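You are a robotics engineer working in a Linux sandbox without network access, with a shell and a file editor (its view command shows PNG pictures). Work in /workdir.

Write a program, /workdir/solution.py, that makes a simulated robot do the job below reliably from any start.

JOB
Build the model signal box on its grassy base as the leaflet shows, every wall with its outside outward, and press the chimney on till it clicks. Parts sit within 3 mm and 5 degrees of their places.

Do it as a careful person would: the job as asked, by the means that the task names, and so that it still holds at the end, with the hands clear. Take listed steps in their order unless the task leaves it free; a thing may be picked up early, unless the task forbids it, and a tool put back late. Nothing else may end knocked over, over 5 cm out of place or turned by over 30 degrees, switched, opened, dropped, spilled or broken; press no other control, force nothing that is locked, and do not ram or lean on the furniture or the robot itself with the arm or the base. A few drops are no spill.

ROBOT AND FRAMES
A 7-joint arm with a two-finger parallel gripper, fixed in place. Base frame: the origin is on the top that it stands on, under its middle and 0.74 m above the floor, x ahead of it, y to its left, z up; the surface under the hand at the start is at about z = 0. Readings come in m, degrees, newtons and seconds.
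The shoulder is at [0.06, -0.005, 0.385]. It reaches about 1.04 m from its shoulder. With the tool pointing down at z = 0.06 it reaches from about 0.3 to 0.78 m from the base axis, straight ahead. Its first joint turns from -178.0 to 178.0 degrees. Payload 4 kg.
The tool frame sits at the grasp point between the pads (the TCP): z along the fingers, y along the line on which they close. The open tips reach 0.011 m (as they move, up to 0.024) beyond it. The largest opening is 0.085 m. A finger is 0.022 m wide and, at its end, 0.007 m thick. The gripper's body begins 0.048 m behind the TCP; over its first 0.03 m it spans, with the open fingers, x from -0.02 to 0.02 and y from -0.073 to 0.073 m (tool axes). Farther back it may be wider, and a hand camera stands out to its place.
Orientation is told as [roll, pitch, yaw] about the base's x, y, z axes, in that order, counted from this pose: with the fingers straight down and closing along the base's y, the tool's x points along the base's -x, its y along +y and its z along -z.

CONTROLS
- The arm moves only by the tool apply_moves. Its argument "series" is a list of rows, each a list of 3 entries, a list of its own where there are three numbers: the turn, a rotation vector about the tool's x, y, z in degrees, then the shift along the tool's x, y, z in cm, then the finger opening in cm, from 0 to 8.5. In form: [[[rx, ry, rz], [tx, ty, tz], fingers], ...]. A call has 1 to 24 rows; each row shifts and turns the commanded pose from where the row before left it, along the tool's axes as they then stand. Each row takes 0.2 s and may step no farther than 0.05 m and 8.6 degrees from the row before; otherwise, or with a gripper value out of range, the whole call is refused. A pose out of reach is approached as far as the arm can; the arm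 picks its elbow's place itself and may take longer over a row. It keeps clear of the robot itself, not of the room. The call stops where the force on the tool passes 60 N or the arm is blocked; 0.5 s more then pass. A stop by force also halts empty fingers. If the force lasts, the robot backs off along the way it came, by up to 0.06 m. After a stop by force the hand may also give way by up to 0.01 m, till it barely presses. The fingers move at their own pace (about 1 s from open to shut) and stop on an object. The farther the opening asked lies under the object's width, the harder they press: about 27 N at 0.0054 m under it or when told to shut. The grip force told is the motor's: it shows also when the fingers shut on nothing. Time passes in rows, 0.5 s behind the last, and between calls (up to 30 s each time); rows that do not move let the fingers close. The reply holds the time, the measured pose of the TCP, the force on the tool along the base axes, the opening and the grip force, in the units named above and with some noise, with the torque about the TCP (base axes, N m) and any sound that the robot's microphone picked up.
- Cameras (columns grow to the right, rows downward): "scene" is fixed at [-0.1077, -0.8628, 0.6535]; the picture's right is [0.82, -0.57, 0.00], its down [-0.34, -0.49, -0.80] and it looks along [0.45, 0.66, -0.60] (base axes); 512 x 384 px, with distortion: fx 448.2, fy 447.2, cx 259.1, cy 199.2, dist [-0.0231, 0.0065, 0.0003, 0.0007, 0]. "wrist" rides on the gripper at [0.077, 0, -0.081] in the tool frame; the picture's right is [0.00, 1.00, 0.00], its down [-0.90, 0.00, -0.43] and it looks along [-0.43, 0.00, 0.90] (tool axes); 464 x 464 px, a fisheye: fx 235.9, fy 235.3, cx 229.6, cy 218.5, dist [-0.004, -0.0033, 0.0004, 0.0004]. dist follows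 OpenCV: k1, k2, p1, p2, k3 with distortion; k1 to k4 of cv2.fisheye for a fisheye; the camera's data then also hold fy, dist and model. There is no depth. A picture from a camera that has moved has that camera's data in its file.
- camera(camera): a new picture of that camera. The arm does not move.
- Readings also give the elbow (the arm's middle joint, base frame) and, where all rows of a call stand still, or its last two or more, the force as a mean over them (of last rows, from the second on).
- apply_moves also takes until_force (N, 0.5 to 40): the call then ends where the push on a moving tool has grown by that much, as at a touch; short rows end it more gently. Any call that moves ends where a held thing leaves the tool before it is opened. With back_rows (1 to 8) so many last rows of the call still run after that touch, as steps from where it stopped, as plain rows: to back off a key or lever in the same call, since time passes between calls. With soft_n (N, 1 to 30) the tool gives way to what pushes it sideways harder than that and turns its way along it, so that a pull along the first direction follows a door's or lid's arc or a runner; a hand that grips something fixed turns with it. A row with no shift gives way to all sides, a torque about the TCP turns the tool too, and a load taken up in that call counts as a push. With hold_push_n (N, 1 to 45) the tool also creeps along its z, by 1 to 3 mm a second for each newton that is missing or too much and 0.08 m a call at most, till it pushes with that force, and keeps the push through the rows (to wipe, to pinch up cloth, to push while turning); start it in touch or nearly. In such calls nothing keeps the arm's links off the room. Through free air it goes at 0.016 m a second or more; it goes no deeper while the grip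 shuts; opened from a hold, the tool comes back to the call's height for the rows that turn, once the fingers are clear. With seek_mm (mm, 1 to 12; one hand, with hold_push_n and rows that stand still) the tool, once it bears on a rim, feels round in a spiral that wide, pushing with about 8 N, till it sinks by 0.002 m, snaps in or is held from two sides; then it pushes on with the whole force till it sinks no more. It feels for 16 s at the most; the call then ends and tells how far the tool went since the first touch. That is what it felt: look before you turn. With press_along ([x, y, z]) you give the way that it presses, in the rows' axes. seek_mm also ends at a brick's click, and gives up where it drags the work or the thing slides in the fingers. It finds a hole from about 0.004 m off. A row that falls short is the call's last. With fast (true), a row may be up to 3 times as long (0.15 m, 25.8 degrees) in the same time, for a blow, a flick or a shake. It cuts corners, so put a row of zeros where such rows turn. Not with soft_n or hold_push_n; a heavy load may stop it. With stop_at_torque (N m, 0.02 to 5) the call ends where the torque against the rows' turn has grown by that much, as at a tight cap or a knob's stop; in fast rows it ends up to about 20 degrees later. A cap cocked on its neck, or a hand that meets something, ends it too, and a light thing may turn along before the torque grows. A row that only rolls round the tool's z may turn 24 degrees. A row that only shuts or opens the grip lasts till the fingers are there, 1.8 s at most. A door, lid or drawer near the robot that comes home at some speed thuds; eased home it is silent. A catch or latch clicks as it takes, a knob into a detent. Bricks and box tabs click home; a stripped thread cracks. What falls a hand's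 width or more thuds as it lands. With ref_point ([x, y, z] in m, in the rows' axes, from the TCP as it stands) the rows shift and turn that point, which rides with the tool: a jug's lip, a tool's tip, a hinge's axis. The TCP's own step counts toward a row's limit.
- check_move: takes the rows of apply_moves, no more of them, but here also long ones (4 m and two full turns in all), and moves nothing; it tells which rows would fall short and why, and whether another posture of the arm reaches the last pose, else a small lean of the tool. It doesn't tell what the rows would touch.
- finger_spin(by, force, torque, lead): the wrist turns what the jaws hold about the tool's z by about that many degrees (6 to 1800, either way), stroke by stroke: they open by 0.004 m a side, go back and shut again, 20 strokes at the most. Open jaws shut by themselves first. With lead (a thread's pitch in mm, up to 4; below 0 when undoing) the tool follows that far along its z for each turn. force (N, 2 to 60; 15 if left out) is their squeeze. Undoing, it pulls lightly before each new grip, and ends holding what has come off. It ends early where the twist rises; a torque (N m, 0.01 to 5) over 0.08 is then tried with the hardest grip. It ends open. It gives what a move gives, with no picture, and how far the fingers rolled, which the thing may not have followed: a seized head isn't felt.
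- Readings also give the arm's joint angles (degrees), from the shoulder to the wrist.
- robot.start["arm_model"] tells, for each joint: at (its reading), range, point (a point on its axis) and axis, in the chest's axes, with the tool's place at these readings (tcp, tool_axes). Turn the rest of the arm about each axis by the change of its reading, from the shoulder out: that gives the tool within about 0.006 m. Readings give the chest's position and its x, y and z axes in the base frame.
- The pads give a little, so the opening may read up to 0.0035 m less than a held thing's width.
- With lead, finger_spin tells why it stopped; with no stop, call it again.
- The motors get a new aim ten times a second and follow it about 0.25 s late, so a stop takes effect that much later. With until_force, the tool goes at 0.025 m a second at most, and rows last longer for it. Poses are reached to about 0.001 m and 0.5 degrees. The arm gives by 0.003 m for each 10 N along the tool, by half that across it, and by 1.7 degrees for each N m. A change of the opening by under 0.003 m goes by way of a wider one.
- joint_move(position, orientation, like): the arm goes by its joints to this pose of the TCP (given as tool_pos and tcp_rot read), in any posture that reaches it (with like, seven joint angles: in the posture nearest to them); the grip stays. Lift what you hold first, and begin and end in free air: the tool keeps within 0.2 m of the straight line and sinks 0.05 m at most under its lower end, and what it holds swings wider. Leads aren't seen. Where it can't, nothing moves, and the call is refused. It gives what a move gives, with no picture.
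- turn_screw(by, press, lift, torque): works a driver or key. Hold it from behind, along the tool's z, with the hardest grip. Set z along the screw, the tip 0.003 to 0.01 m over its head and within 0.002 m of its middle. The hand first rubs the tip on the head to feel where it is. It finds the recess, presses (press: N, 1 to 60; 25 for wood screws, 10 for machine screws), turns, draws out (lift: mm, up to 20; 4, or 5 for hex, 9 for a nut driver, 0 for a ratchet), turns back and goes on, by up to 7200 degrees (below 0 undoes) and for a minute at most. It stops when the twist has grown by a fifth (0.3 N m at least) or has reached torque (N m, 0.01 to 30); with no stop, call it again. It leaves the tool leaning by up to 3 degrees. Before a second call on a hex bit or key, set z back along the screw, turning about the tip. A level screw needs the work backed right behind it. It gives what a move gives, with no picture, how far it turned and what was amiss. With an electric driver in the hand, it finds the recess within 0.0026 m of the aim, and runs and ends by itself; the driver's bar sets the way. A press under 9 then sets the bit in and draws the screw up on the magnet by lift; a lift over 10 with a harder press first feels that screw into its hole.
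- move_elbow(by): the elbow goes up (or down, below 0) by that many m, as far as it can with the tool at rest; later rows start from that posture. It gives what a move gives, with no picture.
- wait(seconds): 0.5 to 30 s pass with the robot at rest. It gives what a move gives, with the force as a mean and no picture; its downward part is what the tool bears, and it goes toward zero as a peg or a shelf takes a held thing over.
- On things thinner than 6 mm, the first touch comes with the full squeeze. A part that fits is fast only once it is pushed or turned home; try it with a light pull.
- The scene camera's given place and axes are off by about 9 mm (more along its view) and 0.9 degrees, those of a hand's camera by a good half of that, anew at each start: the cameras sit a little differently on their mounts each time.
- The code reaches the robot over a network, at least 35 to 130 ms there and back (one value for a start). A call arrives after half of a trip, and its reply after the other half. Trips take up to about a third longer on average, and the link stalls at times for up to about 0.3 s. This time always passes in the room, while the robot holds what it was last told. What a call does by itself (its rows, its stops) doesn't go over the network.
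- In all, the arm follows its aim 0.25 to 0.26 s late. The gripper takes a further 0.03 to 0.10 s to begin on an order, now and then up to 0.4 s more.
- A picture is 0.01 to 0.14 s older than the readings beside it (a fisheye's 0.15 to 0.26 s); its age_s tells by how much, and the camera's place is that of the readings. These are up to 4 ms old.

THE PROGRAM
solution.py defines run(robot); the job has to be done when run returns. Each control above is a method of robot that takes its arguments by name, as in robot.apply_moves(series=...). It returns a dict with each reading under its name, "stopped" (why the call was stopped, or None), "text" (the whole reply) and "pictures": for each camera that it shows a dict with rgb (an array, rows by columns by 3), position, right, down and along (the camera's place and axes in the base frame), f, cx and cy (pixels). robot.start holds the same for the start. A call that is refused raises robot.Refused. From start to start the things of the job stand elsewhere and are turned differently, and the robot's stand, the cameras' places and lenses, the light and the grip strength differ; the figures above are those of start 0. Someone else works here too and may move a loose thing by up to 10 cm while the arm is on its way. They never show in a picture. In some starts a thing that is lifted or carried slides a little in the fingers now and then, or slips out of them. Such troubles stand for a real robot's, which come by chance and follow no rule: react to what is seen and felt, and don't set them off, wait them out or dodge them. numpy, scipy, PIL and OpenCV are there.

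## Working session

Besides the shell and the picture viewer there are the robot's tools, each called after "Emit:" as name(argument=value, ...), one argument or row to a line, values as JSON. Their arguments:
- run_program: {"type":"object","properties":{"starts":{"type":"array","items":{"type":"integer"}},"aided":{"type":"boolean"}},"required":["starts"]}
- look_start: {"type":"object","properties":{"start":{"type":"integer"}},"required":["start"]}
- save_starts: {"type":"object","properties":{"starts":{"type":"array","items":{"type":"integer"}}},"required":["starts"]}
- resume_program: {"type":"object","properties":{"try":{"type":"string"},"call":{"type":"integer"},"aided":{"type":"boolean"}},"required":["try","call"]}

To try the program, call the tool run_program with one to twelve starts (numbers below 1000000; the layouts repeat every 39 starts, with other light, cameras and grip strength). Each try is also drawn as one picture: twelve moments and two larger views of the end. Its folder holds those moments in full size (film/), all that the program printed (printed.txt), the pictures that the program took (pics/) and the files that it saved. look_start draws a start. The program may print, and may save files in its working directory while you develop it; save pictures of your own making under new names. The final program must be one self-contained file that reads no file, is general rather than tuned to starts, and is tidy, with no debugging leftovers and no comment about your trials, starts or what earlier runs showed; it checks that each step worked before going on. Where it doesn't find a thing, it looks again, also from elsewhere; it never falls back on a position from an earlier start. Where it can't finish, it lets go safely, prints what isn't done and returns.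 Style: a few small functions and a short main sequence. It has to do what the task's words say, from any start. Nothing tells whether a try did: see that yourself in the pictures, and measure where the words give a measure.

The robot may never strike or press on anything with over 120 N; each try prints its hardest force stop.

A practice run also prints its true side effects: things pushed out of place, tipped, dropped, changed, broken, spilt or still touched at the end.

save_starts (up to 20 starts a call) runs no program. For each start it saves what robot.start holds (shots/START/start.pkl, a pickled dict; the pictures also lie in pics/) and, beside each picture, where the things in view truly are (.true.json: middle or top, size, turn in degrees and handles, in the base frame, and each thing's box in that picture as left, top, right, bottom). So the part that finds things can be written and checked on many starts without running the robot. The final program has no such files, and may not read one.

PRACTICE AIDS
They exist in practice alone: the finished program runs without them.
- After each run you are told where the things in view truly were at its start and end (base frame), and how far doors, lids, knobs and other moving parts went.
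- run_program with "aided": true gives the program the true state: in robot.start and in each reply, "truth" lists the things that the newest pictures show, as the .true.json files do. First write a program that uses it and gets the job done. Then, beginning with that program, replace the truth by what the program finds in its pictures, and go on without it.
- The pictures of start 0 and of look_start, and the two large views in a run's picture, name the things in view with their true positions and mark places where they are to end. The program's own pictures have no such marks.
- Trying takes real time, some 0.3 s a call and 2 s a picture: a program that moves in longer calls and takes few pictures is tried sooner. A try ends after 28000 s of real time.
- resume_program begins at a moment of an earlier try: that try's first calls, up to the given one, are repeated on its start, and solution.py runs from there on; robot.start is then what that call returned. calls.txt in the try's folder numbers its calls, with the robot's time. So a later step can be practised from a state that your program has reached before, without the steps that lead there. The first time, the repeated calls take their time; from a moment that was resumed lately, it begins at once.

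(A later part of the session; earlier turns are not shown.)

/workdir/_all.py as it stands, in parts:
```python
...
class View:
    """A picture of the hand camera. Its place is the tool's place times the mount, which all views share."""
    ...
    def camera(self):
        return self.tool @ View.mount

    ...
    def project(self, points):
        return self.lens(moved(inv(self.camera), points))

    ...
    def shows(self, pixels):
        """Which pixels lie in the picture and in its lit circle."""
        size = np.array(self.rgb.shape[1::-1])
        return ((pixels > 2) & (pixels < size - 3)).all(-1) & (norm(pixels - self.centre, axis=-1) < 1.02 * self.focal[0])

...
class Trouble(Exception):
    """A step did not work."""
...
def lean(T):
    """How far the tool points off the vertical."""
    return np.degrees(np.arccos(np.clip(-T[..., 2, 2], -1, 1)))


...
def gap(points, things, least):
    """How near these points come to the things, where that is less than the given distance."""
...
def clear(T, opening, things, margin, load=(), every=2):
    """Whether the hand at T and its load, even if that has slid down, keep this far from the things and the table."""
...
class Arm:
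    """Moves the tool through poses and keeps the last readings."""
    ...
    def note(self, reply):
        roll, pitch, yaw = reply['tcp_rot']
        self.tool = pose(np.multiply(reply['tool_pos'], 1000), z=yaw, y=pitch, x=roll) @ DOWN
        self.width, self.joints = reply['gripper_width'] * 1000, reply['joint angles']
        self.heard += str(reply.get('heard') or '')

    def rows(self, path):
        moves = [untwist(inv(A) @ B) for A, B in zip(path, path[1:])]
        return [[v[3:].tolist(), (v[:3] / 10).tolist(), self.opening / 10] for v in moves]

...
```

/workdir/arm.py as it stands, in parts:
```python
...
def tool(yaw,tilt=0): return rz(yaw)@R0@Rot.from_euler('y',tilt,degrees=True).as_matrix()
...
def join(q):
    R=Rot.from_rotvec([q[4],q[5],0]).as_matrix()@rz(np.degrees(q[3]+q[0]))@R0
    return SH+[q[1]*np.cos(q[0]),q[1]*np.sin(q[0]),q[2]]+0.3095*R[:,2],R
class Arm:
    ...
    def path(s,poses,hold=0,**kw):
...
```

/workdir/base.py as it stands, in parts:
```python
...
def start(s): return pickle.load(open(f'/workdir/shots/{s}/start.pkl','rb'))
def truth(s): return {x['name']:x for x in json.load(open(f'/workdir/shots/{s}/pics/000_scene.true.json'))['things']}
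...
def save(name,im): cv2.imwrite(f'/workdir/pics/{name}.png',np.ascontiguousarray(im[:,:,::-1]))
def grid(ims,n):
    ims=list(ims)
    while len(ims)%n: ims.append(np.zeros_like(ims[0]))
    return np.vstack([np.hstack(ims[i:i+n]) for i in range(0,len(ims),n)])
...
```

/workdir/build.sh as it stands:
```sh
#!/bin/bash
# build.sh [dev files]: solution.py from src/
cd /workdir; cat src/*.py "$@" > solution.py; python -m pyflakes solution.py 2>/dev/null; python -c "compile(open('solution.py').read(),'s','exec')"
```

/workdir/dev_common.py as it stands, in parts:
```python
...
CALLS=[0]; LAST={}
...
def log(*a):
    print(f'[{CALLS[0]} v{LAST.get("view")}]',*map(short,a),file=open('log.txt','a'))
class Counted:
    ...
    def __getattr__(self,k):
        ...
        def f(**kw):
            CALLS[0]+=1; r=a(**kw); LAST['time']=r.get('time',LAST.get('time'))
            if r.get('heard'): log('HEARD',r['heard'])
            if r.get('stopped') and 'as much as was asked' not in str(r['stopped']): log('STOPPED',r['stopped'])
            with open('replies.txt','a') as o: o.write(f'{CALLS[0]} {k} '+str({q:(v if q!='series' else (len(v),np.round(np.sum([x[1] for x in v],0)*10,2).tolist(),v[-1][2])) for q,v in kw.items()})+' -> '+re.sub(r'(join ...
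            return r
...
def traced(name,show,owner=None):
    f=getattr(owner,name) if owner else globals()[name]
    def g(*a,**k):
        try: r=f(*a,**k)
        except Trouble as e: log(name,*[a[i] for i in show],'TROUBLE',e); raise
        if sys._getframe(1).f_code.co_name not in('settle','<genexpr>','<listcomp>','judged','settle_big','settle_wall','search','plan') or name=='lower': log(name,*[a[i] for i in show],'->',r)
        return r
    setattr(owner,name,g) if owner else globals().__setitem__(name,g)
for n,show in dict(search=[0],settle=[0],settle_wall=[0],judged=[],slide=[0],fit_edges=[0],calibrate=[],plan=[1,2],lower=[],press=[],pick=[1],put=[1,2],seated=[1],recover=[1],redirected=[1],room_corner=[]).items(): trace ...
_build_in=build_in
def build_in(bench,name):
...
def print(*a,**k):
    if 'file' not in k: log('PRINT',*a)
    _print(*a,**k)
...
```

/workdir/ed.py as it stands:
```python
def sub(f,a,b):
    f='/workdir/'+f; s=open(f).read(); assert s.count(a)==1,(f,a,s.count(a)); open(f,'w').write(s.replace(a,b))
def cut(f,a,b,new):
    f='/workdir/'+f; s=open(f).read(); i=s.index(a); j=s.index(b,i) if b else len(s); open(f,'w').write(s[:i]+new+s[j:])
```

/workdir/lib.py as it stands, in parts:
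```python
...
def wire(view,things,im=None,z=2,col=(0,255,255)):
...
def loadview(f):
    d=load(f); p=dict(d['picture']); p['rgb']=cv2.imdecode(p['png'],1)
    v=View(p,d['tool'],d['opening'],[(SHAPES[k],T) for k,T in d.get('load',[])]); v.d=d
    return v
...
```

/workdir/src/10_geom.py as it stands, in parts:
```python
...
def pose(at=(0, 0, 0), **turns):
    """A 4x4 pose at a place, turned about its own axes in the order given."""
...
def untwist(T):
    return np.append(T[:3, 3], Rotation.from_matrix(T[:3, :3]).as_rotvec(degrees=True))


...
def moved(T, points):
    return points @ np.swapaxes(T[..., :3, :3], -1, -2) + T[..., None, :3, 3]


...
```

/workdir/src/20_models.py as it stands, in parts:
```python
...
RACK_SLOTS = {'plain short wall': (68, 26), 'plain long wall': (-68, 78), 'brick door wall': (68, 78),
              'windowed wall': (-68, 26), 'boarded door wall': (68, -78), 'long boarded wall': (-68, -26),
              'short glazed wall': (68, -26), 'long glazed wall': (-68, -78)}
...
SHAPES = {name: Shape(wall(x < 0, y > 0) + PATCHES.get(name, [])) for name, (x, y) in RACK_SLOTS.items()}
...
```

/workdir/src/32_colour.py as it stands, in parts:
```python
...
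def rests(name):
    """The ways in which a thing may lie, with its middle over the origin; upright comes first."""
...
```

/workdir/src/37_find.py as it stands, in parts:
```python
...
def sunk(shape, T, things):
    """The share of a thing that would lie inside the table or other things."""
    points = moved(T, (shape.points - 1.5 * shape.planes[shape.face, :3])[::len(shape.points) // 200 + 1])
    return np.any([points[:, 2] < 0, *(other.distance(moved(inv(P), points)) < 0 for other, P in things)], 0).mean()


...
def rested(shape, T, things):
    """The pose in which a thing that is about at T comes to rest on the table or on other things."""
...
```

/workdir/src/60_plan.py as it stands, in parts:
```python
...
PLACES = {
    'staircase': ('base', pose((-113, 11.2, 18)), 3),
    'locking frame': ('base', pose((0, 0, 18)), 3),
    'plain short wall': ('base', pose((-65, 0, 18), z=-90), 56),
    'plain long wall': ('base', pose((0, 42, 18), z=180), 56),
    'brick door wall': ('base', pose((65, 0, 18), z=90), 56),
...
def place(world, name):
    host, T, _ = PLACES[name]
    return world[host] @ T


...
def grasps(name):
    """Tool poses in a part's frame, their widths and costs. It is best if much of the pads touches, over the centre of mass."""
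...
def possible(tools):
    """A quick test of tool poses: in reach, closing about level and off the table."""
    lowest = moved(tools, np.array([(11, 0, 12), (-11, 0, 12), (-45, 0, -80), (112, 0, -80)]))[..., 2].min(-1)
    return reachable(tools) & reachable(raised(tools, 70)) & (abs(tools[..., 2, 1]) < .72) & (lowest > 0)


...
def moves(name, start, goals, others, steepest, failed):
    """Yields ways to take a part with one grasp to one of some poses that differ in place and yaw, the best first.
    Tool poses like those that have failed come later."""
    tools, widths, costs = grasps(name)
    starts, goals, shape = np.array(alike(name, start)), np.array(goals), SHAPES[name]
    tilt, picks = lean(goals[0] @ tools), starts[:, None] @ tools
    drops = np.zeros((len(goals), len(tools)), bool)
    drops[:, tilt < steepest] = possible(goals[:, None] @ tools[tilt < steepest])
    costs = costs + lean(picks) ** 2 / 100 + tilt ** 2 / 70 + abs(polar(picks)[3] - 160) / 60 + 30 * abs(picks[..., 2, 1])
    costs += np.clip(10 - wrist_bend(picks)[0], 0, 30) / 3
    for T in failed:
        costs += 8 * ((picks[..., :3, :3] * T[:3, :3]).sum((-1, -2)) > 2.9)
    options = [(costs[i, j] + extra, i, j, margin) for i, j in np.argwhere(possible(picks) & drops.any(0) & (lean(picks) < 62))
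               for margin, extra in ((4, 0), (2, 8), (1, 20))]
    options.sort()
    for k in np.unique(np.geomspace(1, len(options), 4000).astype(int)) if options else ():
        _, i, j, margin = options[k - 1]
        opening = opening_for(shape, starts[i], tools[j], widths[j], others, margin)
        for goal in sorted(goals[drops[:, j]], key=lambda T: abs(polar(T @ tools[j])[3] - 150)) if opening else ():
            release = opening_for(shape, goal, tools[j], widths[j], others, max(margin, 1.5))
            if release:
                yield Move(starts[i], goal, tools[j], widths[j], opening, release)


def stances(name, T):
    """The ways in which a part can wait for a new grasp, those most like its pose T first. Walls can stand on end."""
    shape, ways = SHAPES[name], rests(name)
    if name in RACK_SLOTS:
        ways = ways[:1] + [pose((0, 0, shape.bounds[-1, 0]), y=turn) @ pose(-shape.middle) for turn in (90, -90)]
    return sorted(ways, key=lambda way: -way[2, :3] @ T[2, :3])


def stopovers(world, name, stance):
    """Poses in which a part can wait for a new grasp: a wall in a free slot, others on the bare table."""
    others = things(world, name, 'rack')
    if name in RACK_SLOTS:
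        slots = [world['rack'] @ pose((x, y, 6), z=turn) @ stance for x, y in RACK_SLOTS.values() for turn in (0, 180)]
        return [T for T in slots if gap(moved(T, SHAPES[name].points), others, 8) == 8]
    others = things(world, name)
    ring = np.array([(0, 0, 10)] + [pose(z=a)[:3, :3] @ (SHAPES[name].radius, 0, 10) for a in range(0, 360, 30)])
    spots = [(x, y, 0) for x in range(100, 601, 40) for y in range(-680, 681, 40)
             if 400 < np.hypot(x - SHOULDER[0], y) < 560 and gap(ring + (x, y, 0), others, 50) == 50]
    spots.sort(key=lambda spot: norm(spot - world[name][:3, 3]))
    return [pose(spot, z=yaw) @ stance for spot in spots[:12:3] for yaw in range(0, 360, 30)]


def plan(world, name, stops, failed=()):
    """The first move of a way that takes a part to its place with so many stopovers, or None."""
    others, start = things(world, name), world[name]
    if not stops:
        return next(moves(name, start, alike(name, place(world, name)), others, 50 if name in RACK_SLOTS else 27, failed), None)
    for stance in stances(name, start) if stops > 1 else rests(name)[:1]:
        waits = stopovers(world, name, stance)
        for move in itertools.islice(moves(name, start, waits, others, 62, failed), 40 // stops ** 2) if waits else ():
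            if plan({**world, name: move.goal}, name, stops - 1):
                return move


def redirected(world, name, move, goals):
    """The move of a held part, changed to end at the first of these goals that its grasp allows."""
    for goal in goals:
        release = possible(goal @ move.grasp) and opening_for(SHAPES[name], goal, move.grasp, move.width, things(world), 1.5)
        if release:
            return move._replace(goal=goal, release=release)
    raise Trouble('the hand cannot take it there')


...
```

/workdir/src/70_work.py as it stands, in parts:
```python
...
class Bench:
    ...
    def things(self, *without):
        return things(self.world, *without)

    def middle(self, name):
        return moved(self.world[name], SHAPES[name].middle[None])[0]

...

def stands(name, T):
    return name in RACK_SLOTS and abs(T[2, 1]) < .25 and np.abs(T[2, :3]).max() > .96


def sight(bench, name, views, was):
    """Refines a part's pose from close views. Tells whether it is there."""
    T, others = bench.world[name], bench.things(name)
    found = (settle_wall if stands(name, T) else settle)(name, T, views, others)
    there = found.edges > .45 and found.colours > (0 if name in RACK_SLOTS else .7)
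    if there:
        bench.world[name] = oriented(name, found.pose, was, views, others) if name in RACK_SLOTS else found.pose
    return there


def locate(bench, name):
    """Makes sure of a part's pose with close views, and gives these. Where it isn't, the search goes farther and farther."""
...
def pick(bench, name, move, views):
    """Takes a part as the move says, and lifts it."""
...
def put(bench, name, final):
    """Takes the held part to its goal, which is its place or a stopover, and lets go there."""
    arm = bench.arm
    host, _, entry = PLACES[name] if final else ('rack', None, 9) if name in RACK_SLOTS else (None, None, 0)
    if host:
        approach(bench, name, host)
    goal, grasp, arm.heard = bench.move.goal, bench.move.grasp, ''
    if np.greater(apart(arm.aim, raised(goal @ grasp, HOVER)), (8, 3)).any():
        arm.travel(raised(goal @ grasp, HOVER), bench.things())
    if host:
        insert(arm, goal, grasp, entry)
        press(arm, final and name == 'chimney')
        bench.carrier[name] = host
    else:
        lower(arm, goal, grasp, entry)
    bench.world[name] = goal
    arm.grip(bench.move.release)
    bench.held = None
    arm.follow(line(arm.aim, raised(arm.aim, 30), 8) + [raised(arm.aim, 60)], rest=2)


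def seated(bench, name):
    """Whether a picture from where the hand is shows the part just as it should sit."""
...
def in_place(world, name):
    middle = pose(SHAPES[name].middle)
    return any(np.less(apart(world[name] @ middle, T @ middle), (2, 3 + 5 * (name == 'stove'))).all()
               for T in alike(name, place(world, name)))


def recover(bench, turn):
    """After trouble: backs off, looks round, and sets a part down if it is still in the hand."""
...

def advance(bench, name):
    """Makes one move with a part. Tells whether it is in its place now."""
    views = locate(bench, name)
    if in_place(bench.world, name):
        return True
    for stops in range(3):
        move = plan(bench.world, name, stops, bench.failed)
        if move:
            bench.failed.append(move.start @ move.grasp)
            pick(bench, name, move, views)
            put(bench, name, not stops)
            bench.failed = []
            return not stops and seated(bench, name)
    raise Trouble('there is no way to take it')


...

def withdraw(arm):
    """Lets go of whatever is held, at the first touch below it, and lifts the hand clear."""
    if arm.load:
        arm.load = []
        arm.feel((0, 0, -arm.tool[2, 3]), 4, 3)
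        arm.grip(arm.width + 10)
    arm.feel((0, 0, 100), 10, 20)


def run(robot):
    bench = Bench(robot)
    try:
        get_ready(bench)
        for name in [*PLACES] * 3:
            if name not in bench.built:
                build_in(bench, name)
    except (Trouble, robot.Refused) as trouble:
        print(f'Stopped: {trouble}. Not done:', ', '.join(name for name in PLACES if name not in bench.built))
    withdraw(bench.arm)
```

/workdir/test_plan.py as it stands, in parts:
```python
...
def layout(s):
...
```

```bash
cd /workdir && python - <<'E'
from ed import *
sub('src/70_work.py',"""        print(f'Stopped: {trouble}. Not done:', ', '.join(name for name in PLACES if name not in bench.built))
    withdraw(bench.arm)""","""        print(f'Stopped: {trouble}')
    withdraw(bench.arm)
    if len(bench.built) < len(PLACES):
        print('Not in place:', ', '.join(name for name in PLACES if name not in bench.built))""")
E
cat > test_lying.py <<'E'
from test_plan import *
rng=np.random.default_rng(int(sys.argv[1]))
for it in range(int(sys.argv[2])):
    s=rng.integers(39); W=layout(s); n=list(RACK_SLOTS)[rng.integers(8)]
    for k in PLACES:
        if k==n: break
        W[k]=place(W,k)
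    while True:
        p=(W['rack'][:3,3]+W['base'][:3,3])/2+np.r_[rng.uniform(-200,200),rng.uniform(-300,300),0]
        T=rested(SHAPES[n],pose(p+(0,0,18),z=rng.uniform(0,360))@rests(n)[rng.integers(1,3)],things(W,n))
        if sunk(SHAPES[n],T,things(W,n))<.01 and gap(moved(T,SHAPES[n].points),things(W,n),0)>-1: break
    W[n]=T; o=f'{s} {n[:14]} at {moved(T,SHAPES[n].middle[None])[0].round()}: '; t=time.time()
    for k in range(5):
        for stops in range(3):
            m=plan(W,n,stops)
            if m: break
        else: o+='!!NO'; break
        o+=f'{stops}: w{m.width:.0f} {lean(m.start@m.grasp):.0f}/{lean(m.goal@m.grasp):.0f} o{m.opening-m.width:.0f}; '; W[n]=m.goal
        if not stops: break
    print(o,round(time.time()-t),flush=True)
E
(time python test_lying.py 1 14) > o1 2>&1 & (time python test_plan.py 17 20 24 6 31 19) > o2 2>&1; wait; cat o1 o2
```

```text
18 boarded door w at [ 344. -174.   15.]: 2: w50 58/42 o12; 1: w5 54/36 o12; 0: w5 0/0 o12;  7
20 short glazed w at [380. -60.  17.]: !!NO 3
38 plain long wal at [206.  -9.  18.]: 2: w56 36/42 o12; 0: w5 60/30 o12;  1
29 long glazed wa at [380. 231.  17.]: 2: w50 49/42 o12; 0: w5 54/36 o12;  1
6 brick door wal at [418. 106.   6.]: 1: w76 46/42 o9; 0: w5 0/0 o12;  3
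1 long boarded w at [433. 250.   3.]: 2: w50 42/48 o7; 0: w5 54/36 o12;  3
32 boarded door w at [417.  66.   6.]: !!NO 3
7 boarded door w at [ 174. -246.    6.]: 2: w50 41/48 o7; 1: w5 60/30 o7; 0: w5 0/0 o12;  3
26 short glazed w at [449.  21.   8.]: !!NO 4
0 short glazed w at [383. 209.  15.]: 1: w76 25/54 o9; 0: w5 6/6 o12;  1
18 plain long wal at [379. 293.  15.]: 2: w56 31/48 o12; 0: w5 54/36 o12;  1
5 plain short wa at [106. 110.   2.]: !!NO 2
32 windowed wall at [ 155. -119.    3.]: !!NO 1
1 long boarded w at [164. 132.  11.]: 2: w50 22/60 o12; 0: w5 42/48 o12;  1

real	0m34.101s
user	0m33.293s
sys	0m0.340s
17: plain short  6/6 o12/12 5s; windowed wal 24/24 o12/12; !!lever frame: no grasp long glazed  24/24 o12/12;  24
20: stove 0/0 o12/12 8s; boarded door* 24/24 o9/9 9s;  21
24: stove* 0/0 o12/12 15s; stove* 30/60 o12/12 6s; stove 0/0 o12/7 4s; boarded door* 24/24 o12/12 9s;  38
6: boarded door* 24/24 o12/12 9s;  13
31: locking fram* 54/36 o12/12; plain short  24/24 o12/12 4s; stove 0/0 o12/12 5s; boarded door 24/24 o12/12;  11
19: staircase* 30/30 o7/12; boarded door 24/24 o12/12;  3

real	1m52.078s
user	1m51.019s
sys	0m0.727s
```

```bash
cd /workdir && python - <<'E'
from ed import *
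P='src/60_plan.py'
sub(P,"        ways = ways[:1] + [pose(","        ways = ways + [pose(")
sub(P,'''def stopovers(world, name, stance):
    """Poses in which a part can wait for a new grasp: a wall in a free slot, others on the bare table."""
    others = things(world, name, 'rack')
    if name in RACK_SLOTS:''','''def stands(name, T):
    """Whether a part is a wall that stands on an edge."""
    return name in RACK_SLOTS and abs(T[2, 1]) < .25 and np.abs(T[2, :3]).max() > .96


def stopovers(world, name, stance):
    """Poses in which a part can wait for a new grasp: a standing wall in a free slot, others on the bare table."""
    others = things(world, name, 'rack')
    if stands(name, stance):''')
sub(P,"    for stance in stances(name, start) if stops > 1 else rests(name)[:1]:\n","    ways = stances(name, start)\n    for stance in rests(name)[:1] if stops == 1 else ways[:1] if stops == 3 else ways:\n")
W='src/70_work.py'
cut(W,"def stands(name","def sight(","")
sub(W,"    for stops in range(3):\n","    for stops in range(4):\n")
sub(W,"('rack', None, 9) if name in RACK_SLOTS else","('rack', None, 9) if stands(name, bench.move.goal) else")
E
sed -i 's/for stops in range(3)/for stops in range(4)/' test_lying.py test_plan.py
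(time python test_lying.py 1 24) > o1 2>&1 & python - <<'E'
from test_plan import *
W=layout(17)
for n in PLACES:
    if n=='lever frame': break
    W[n]=place(W,n)
print({k:untwist(T) for k,T in W.items() if k in('lever frame','roof','chimney','board')})
print(truth(17)['lever frame'])
n='lever frame'; tools,widths,costs=grasps(n); picks=W[n]@tools; ok=possible(picks)&(lean(picks)<62); print(ok.sum())
c=collections.Counter()
for T,w in list(zip(picks[ok],widths[ok]))[::7]:
    c[(w,round(float(lean(T))/10)*10,tuple(k for k in W if k!=n and not clear(T,w+4,[(SHAPES[k],W[k])],1)))]+=1
print(c)
E
wait; cat o1
```

```text
{'lever frame': array([137. , -97. ,   5.5,   0. ,   0. ,  30. ]), 'roof': array([ 534., -293.,    0.,    0.,    0.,   89.]), 'chimney': array([ 359. , -410. ,    0.5,   -0. ,   -0. , -140. ]), 'board': array([ 300., -215.,    0.,    0.,    0.,  -90.])}
{'name': 'lever frame', 'centre': [0.137, -0.097, 0.019], 'size': [0.06, 0.014, 0.027], 'yaw': 30.0, 'tilt': 11, 'foot_top_z': [0.0, 0.038], 'box': [296, 198, 305, 205]}
817
Counter({(np.float64(13.8), 50, ('base', 'windowed wall', 'plain long wall', 'plain short wall', 'brick door wall', 'long glazed wall', 'long boarded wall', 'boarded door wall', 'short glazed wall', 'locking frame', 'floor', 'stove', 'roof', 'staircase', 'chimney', 'rack', 'board', 'leaflet', 'room', 'stand')): 14, (np.float64(13.8), 50, ('stand',)): 10, (np.float64(13.8), 40, ('base', 'windowed wall', 'plain long wall', 'plain short wall', 'brick door wall', 'long glazed wall', 'long boarded wall', 'boarded door wall', 'short glazed wall', 'locking frame', 'floor', 'stove', 'roof', 'staircase', 'chimney', 'rack', 'board', 'leaflet', 'room', 'stand')): 9, (np.float64(60.0), 40, ('base', 'windowed wall', 'plain long wall', 'plain short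 wall', 'brick door wall', 'long glazed wall', 'long boarded wall', 'boarded door wall', 'short glazed wall', 'locking frame', 'floor', 'stove', 'roof', 'staircase', 'chimney', 'rack', 'board', 'leaflet', 'room', 'stand')): 7, (np.float64(13.8), 60, ('base', 'windowed wall', 'plain long wall', 'plain short wall', 'brick door wall', 'long glazed wall', 'long boarded wall', 'boarded door wall', 'short glazed wall', 'locking frame', 'floor', 'stove', 'roof', 'staircase', 'chimney', 'rack', 'board', 'leaflet', 'room', 'stand')): 5, (np.float64(13.8), 40, ('floor',)): 5, (np.float64(13.8), 40, ('base', 'windowed wall', 'brick door wall', 'floor')): 5, (np.float64(60.0), 40, ('stand',)): 5, (np.float64(13.8), 60, ('base', 'windowed wall', 'brick door wall', 'floor', 'stove')): 4, (np.float64(60.0), 30, ('board', 'stand')): 4, (np.float64(60.0), 30, ('stand',)): 4, (np.float64(13.8), 40, ('floor', 'board')): 3, (np.float64(13.8), 50, ('base', 'windowed wall', 'brick door wall', 'floor')): 3, (np.float64(13.8), 50, ('floor',)): 3, (np.float64(13.8), 50, ('base', 'windowed wall', 'brick door wall', 'floor', 'stove', 'board')): 3, (np.float64(13.8), 50, ('base', 'windowed wall', 'brick door wall', 'floor', 'stove')): 3, (np.float64(60.0), 40, ('board', 'stand')): 3, (np.float64(13.8), 50, ('board', 'stand')): 2, (np.float64(13.8), 40, ('base', 'windowed wall', 'brick door wall', 'locking frame', 'floor', 'board')): 2, (np.float64(13.8), 50, ('base', 'floor', 'board')): 2, (np.float64(13.8), 50, ('base', 'windowed wall', 'brick door wall', 'locking frame', 'floor', 'stove')): 2, (np.float64(13.8), 60, ('base', 'windowed wall', 'brick door wall', 'floor', 'stove', 'board')): 2, (np.float64(60.0), 20, ('base', 'windowed wall', 'plain long wall', 'plain short wall', 'brick door wall',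 'long glazed wall', 'long boarded wall', 'boarded door wall', 'short glazed wall', 'locking frame', 'floor', 'stove', 'roof', 'staircase', 'chimney', 'rack', 'board', 'leaflet', 'room', 'stand')): 2, (np.float64(60.0), 20, ('stand',)): 2, (np.float64(13.8), 60, ('stand',)): 1, (np.float64(13.8), 60, ('board', 'stand')): 1, (np.float64(13.8), 40, ('stand',)): 1, (np.float64(13.8), 40, ('base', 'windowed wall', 'brick door wall', 'floor', 'board')): 1, (np.float64(13.8), 40, ('floor', 'stand')): 1, (np.float64(13.8), 40, ('base', 'floor', 'board')): 1, (np.float64(13.8), 40, ('base', 'windowed wall', 'brick door wall', 'locking frame', 'floor', 'stove')): 1, (np.float64(13.8), 40, ('base', 'windowed wall', 'brick door wall', 'locking frame', 'floor', 'stove', 'board')): 1, (np.float64(13.8), 50, ('base', 'floor')): 1, (np.float64(60.0), 50, ('board', 'stand')): 1, (np.float64(60.0), 40, ('board',)): 1, (np.float64(60.0), 30, ('base', 'windowed wall', 'plain long wall', 'plain short wall', 'brick door wall', 'long glazed wall', 'long boarded wall', 'boarded door wall', 'short glazed wall', 'locking frame', 'floor', 'stove', 'roof', 'staircase', 'chimney', 'rack', 'board', 'leaflet', 'room', 'stand')): 1, (np.float64(60.0), 20, ('board', 'stand')): 1})
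18 boarded door w at [ 344. -174.   15.]: 2: w50 10/0 o12; 1: w76 42/48 o9; 0: w5 0/0 o12;  4
20 short glazed w at [380. -60.  17.]: !!NO 7
38 plain long wal at [206.  -9.  18.]: 2: w56 36/42 o12; 0: w5 60/30 o12;  3
29 long glazed wa at [380. 231.  17.]: 2: w50 49/42 o12; 0: w5 54/36 o12;  2
6 brick door wal at [418. 106.   6.]: 1: w76 46/42 o9; 0: w5 0/0 o12;  2
1 long boarded w at [433. 250.   3.]: 2: w50 42/48 o7; 0: w5 54/36 o12;  3
32 boarded door w at [417.  66.   6.]: 2: w50 8/0 o12; 1: w76 36/54 o4; 0: w5 0/0 o12;  1
7 boarded door w at [ 174. -246.    6.]: 2: w50 5/0 o12; 1: w76 42/48 o9; 0: w5 0/0 o12;  2
26 short glazed w at [449.  21.   8.]: 2: w76 20/18 o9; 1: w76 42/48 o9; 0: w5 6/6 o12;  3
0 short glazed w at [383. 209.  15.]: 1: w76 25/54 o9; 0: w5 6/6 o12;  0
18 plain long wal at [379. 293.  15.]: 2: w56 31/48 o12; 0: w5 54/36 o12;  1
5 plain short wa at [106. 110.   2.]: !!NO 3
32 windowed wall at [ 155. -119.    3.]: !!NO 3
1 long boarded w at [164. 132.  11.]: 2: w50 22/60 o12; 0: w5 42/48 o12;  3
10 boarded door w at [393.   4.  13.]: 1: w76 44/42 o9; 0: w5 0/0 o12;  2
33 brick door wal at [421. 109.  12.]: 2: w56 10/18 o12; 1: w76 48/42 o9; 0: w5 6/6 o12;  6
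34 plain long wal at [ 141. -123.    2.]: 3: w56 18/18 o4; 2: w56 48/42 o12; 0: w5 54/36 o12;  4
25 boarded door w at [344. 216.  17.]: 2: w76 11/0 o9; 1: w76 42/48 o9; 0: w5 6/6 o12;  1
22 brick door wal at [202. -72.  16.]: 2: w56 23/24 o12; 1: w76 48/42 o9; 0: w5 0/0 o12;  2
35 boarded door w at [479. 121.   3.]: 2: w50 0/0 o12; 1: w76 42/48 o9; 0: w5 0/0 o12;  1
29 long boarded w at [457. 320.   3.]: 2: w50 48/42 o12; 0: w5 54/36 o12;  2
21 plain short wa at [394. -84.   2.]: 2: w56 0/0 o7; 1: w76 48/42 o9; 0: w5 0/0 o12;  6
30 boarded door w at [157. 292.   7.]: 2: w50 11/6 o12; 1: w76 42/48 o9; 0: w5 0/0 o12;  2
11 long boarded w at [150. 197.   6.]: !!NO 2

real	1m7.102s
user	1m6.453s
sys	0m0.584s
```

```bash
cd /workdir && ls runs | grep -E "_start17$"; python - <<'E'
from test_plan import *
W=layout(17); print(untwist(W['base']))
n='lever frame'
for upto in ('staircase','floor','stove','lever frame'):
    V=dict(W)
    for k in PLACES:
        if k==upto: break
        V[k]=place(V,k)
    for stance in stances(n,V[n])[:1]:
        m=next(moves(n,V[n],stopovers(V,n,stance),things(V,n),62,()),None); print(upto, m and (lean(m.start@m.grasp),m.width,m.opening))
ims=[]
for i in range(40):
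    try: v=loadview(f'runs/008_start17/v{i:03d}.pkl')
    except Exception: break
    p=v.project(np.array([(137,-97,10.)]))[0]
    if v.shows(p[None])[0] and norm(p-230)<170: ims.append((norm(v.camera[:3,3]-(137,-97,10)),i,v))
ims.sort(key=lambda t:t[0]); print([(round(a),b) for a,b,_ in ims])
save('a',grid([wire(v,things({k:W[k] for k in('stand','lever frame')}),z=1.5) for _,_,v in ims[:2]],2))
E
```

```text
008_start17
[295.   44.3   0.    0.    0.  -90. ]
staircase (np.float64(35.999999999999986), np.float64(13.8), np.float64(20.8))
floor (np.float64(35.999999999999986), np.float64(13.8), np.float64(20.8))
stove None
lever frame None
[(222, 16), (265, 17), (331, 8), (348, 11), (352, 10), (363, 18), (389, 9), (483, 1), (496, 0), (549, 12)]
```

View /workdir/pics/a.png

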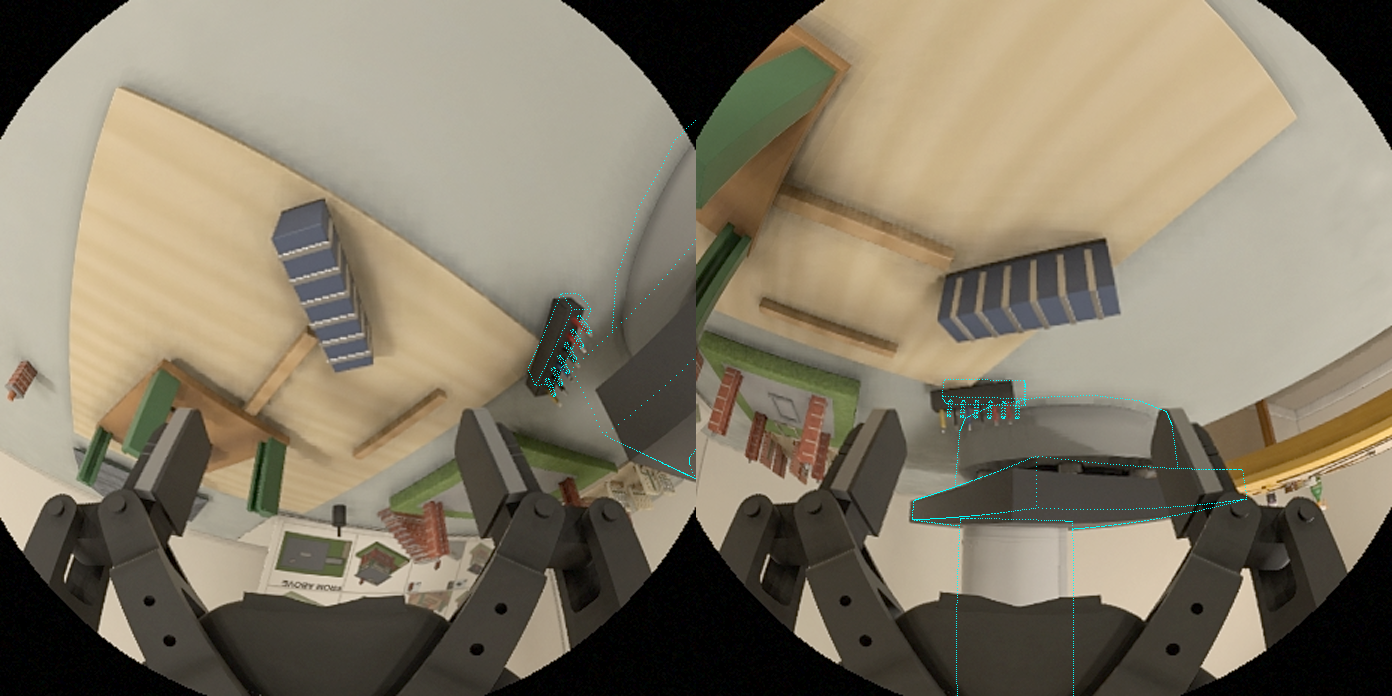

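```bash
cd /workdir && python - <<'E'
from ed import *
sub('src/60_plan.py',"def redirected(",'''def handy(world, name):
    """Whether a part can be taken straight to its place, with room to spare, once those before it are built in."""
    world = dict(world)
    for other in itertools.takewhile(name.__ne__, PLACES):
        if PLACES[other][0] in world:
            world[other] = place(world, other)
    move = plan(world, name, 0)
    return bool(move) and move.opening > move.width + 5


def redirected(''')
W='src/70_work.py'
cut(W,"def advance(","def withdraw",'''def carry(bench, name, move, views, final):
    bench.failed.append(move.start @ move.grasp)
    pick(bench, name, move, views)
    put(bench, name, final)
    bench.failed = []


def set_aside(bench, name):
    """Moves a part to the bare table while the house is still low, unless it is handy. Tells whether that is settled."""
    world = bench.world
    if name in world and handy(world, name):
        return True
    views = locate(bench, name)
    for stance in [] if handy(world, name) else [rests(name)[0], stances(name, world[name])[0]]:
        for move in moves(name, world[name], stopovers(world, name, stance), things(world, name), 62, bench.failed):
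            carry(bench, name, move, views, False)
            return True
    return True


def build_in(bench, name):
    """Makes one move with a part. Tells whether it is in its place now, or has to wait for the part that takes it."""
    host = PLACES[name][0]
    if host not in ['base', *bench.built]:
        return True
    views = locate(bench, name)
    if not in_place(bench.world, name):
        plans = ((stops, plan(bench.world, name, stops, bench.failed)) for stops in range(4))
        stops, move = next((pair for pair in plans if pair[1]), (0, None))
        if not move:
            raise Trouble('there is no way to take it')
        carry(bench, name, move, views, not stops)
        if stops or not seated(bench, name):
            return False
    bench.carrier[name] = host
    bench.built.append(name)
    return True


def persist(step, bench, name):
    """Repeats a step with a part till it is done, and starts over after trouble."""
    trouble = None
    for turn in range(16):
        try:
            if trouble:
                recover(bench, turn)
            trouble = None
            if step(bench, name):
                return
        except Trouble as error:
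            trouble = error
            print(f'{name}: {trouble}')
    raise Trouble(f'the {name} keeps failing')


''')
sub(W,"""        for name in [*PLACES] * 3:
            if name not in bench.built:
                build_in(bench, name)
""","""        for name in 'stove', 'lever frame', 'chimney':
            persist(set_aside, bench, name)
        for name in [*PLACES] * 3:
            if name not in bench.built:
                persist(build_in, bench, name)
""")
sub('src/60_plan.py',"    tools, widths, costs = grasps(name)\n    starts,","    if not len(goals):\n        return\n    tools, widths, costs = grasps(name)\n    starts,")
sub('src/60_plan.py',"40 // stops ** 2) if waits else ():","40 // stops ** 2):")
cut('dev_common.py',"_build_in=build_in","_init=",'''_persist=persist
def persist(step,bench,name):
    pickle.dump(dict(world=bench.world,built=bench.built,carrier=bench.carrier,mount=View.mount,aim=bench.arm.aim,opening=bench.arm.opening,calls=CALLS[0]),open(f'c{len(bench.built):02d}.pkl','wb'))
    log('=====',len(bench.built),step.__name__,name,'time',LAST.get('time'),'cpu',round(time.process_time()))
    _persist(step,bench,name)
traced('unwind',[],Arm); traced('handy',[1]); traced('oriented',[0])
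''')
sub('dev_common.py',"recover=[1]","recover=[]")
sub('dev_common.py',"            if r.get('heard')","            if 'would fall short' in r: log('SHORT',r['would fall short'][:90])\n            if r.get('heard')")
sub('dev_common.py',"r'(joint angles|elbow|chest|joints allow)[^|]*\\|?'","r'(elbow|chest|joints allow)[^|]*\\|?'")
sub('dev_common.py',"'search','plan') or name=='lower'","'search','plan','handy') or name=='lower' or (name=='plan' and sys._getframe(1).f_code.co_name=='<genexpr>')")
E
cat > dev_drop.py <<'E'


# dev: drops each listed part once on its way, then lets the program recover
DROP=list(RACK_SLOTS); _dropped=set(); _follow=Arm.follow
def follow(self,path,rest=0,**o):
    b=LAST['bench']
    if self.load and b.held in DROP and b.held not in _dropped and len(path)>5 and not o and norm((path[-1]-path[0])[:2,3])>100:
        _dropped.add(b.held); rng=np.random.default_rng(int(abs(self.tool[0,3])*1000)); k=rng.integers(1,len(path)-1)
        op=self.opening; rows=self.rows([self.aim,*path[:k+2]]); rows[-2][2]=rows[-1][2]=self.hold/10+1.2
        self.note(self.robot.apply_moves(series=rows[:24])); self.aim=self.tool; log('SABOTAGE',b.held,self.tool[:3,3].round())
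        self.note(self.robot.apply_moves(series=[[[0,0,0],[0,0,0],0]])); self.hold=self.width
        raise Trouble('it has slipped')
    return _follow(self,path,rest,**o)
Arm.follow=follow
_persist2=persist
def persist(step,bench,name):
    if len(bench.built)>=13: raise Trouble('enough')
    _persist2(step,bench,name)
E
./build.sh dev_common.py dev_drop.py
```

```text
(no output)
```

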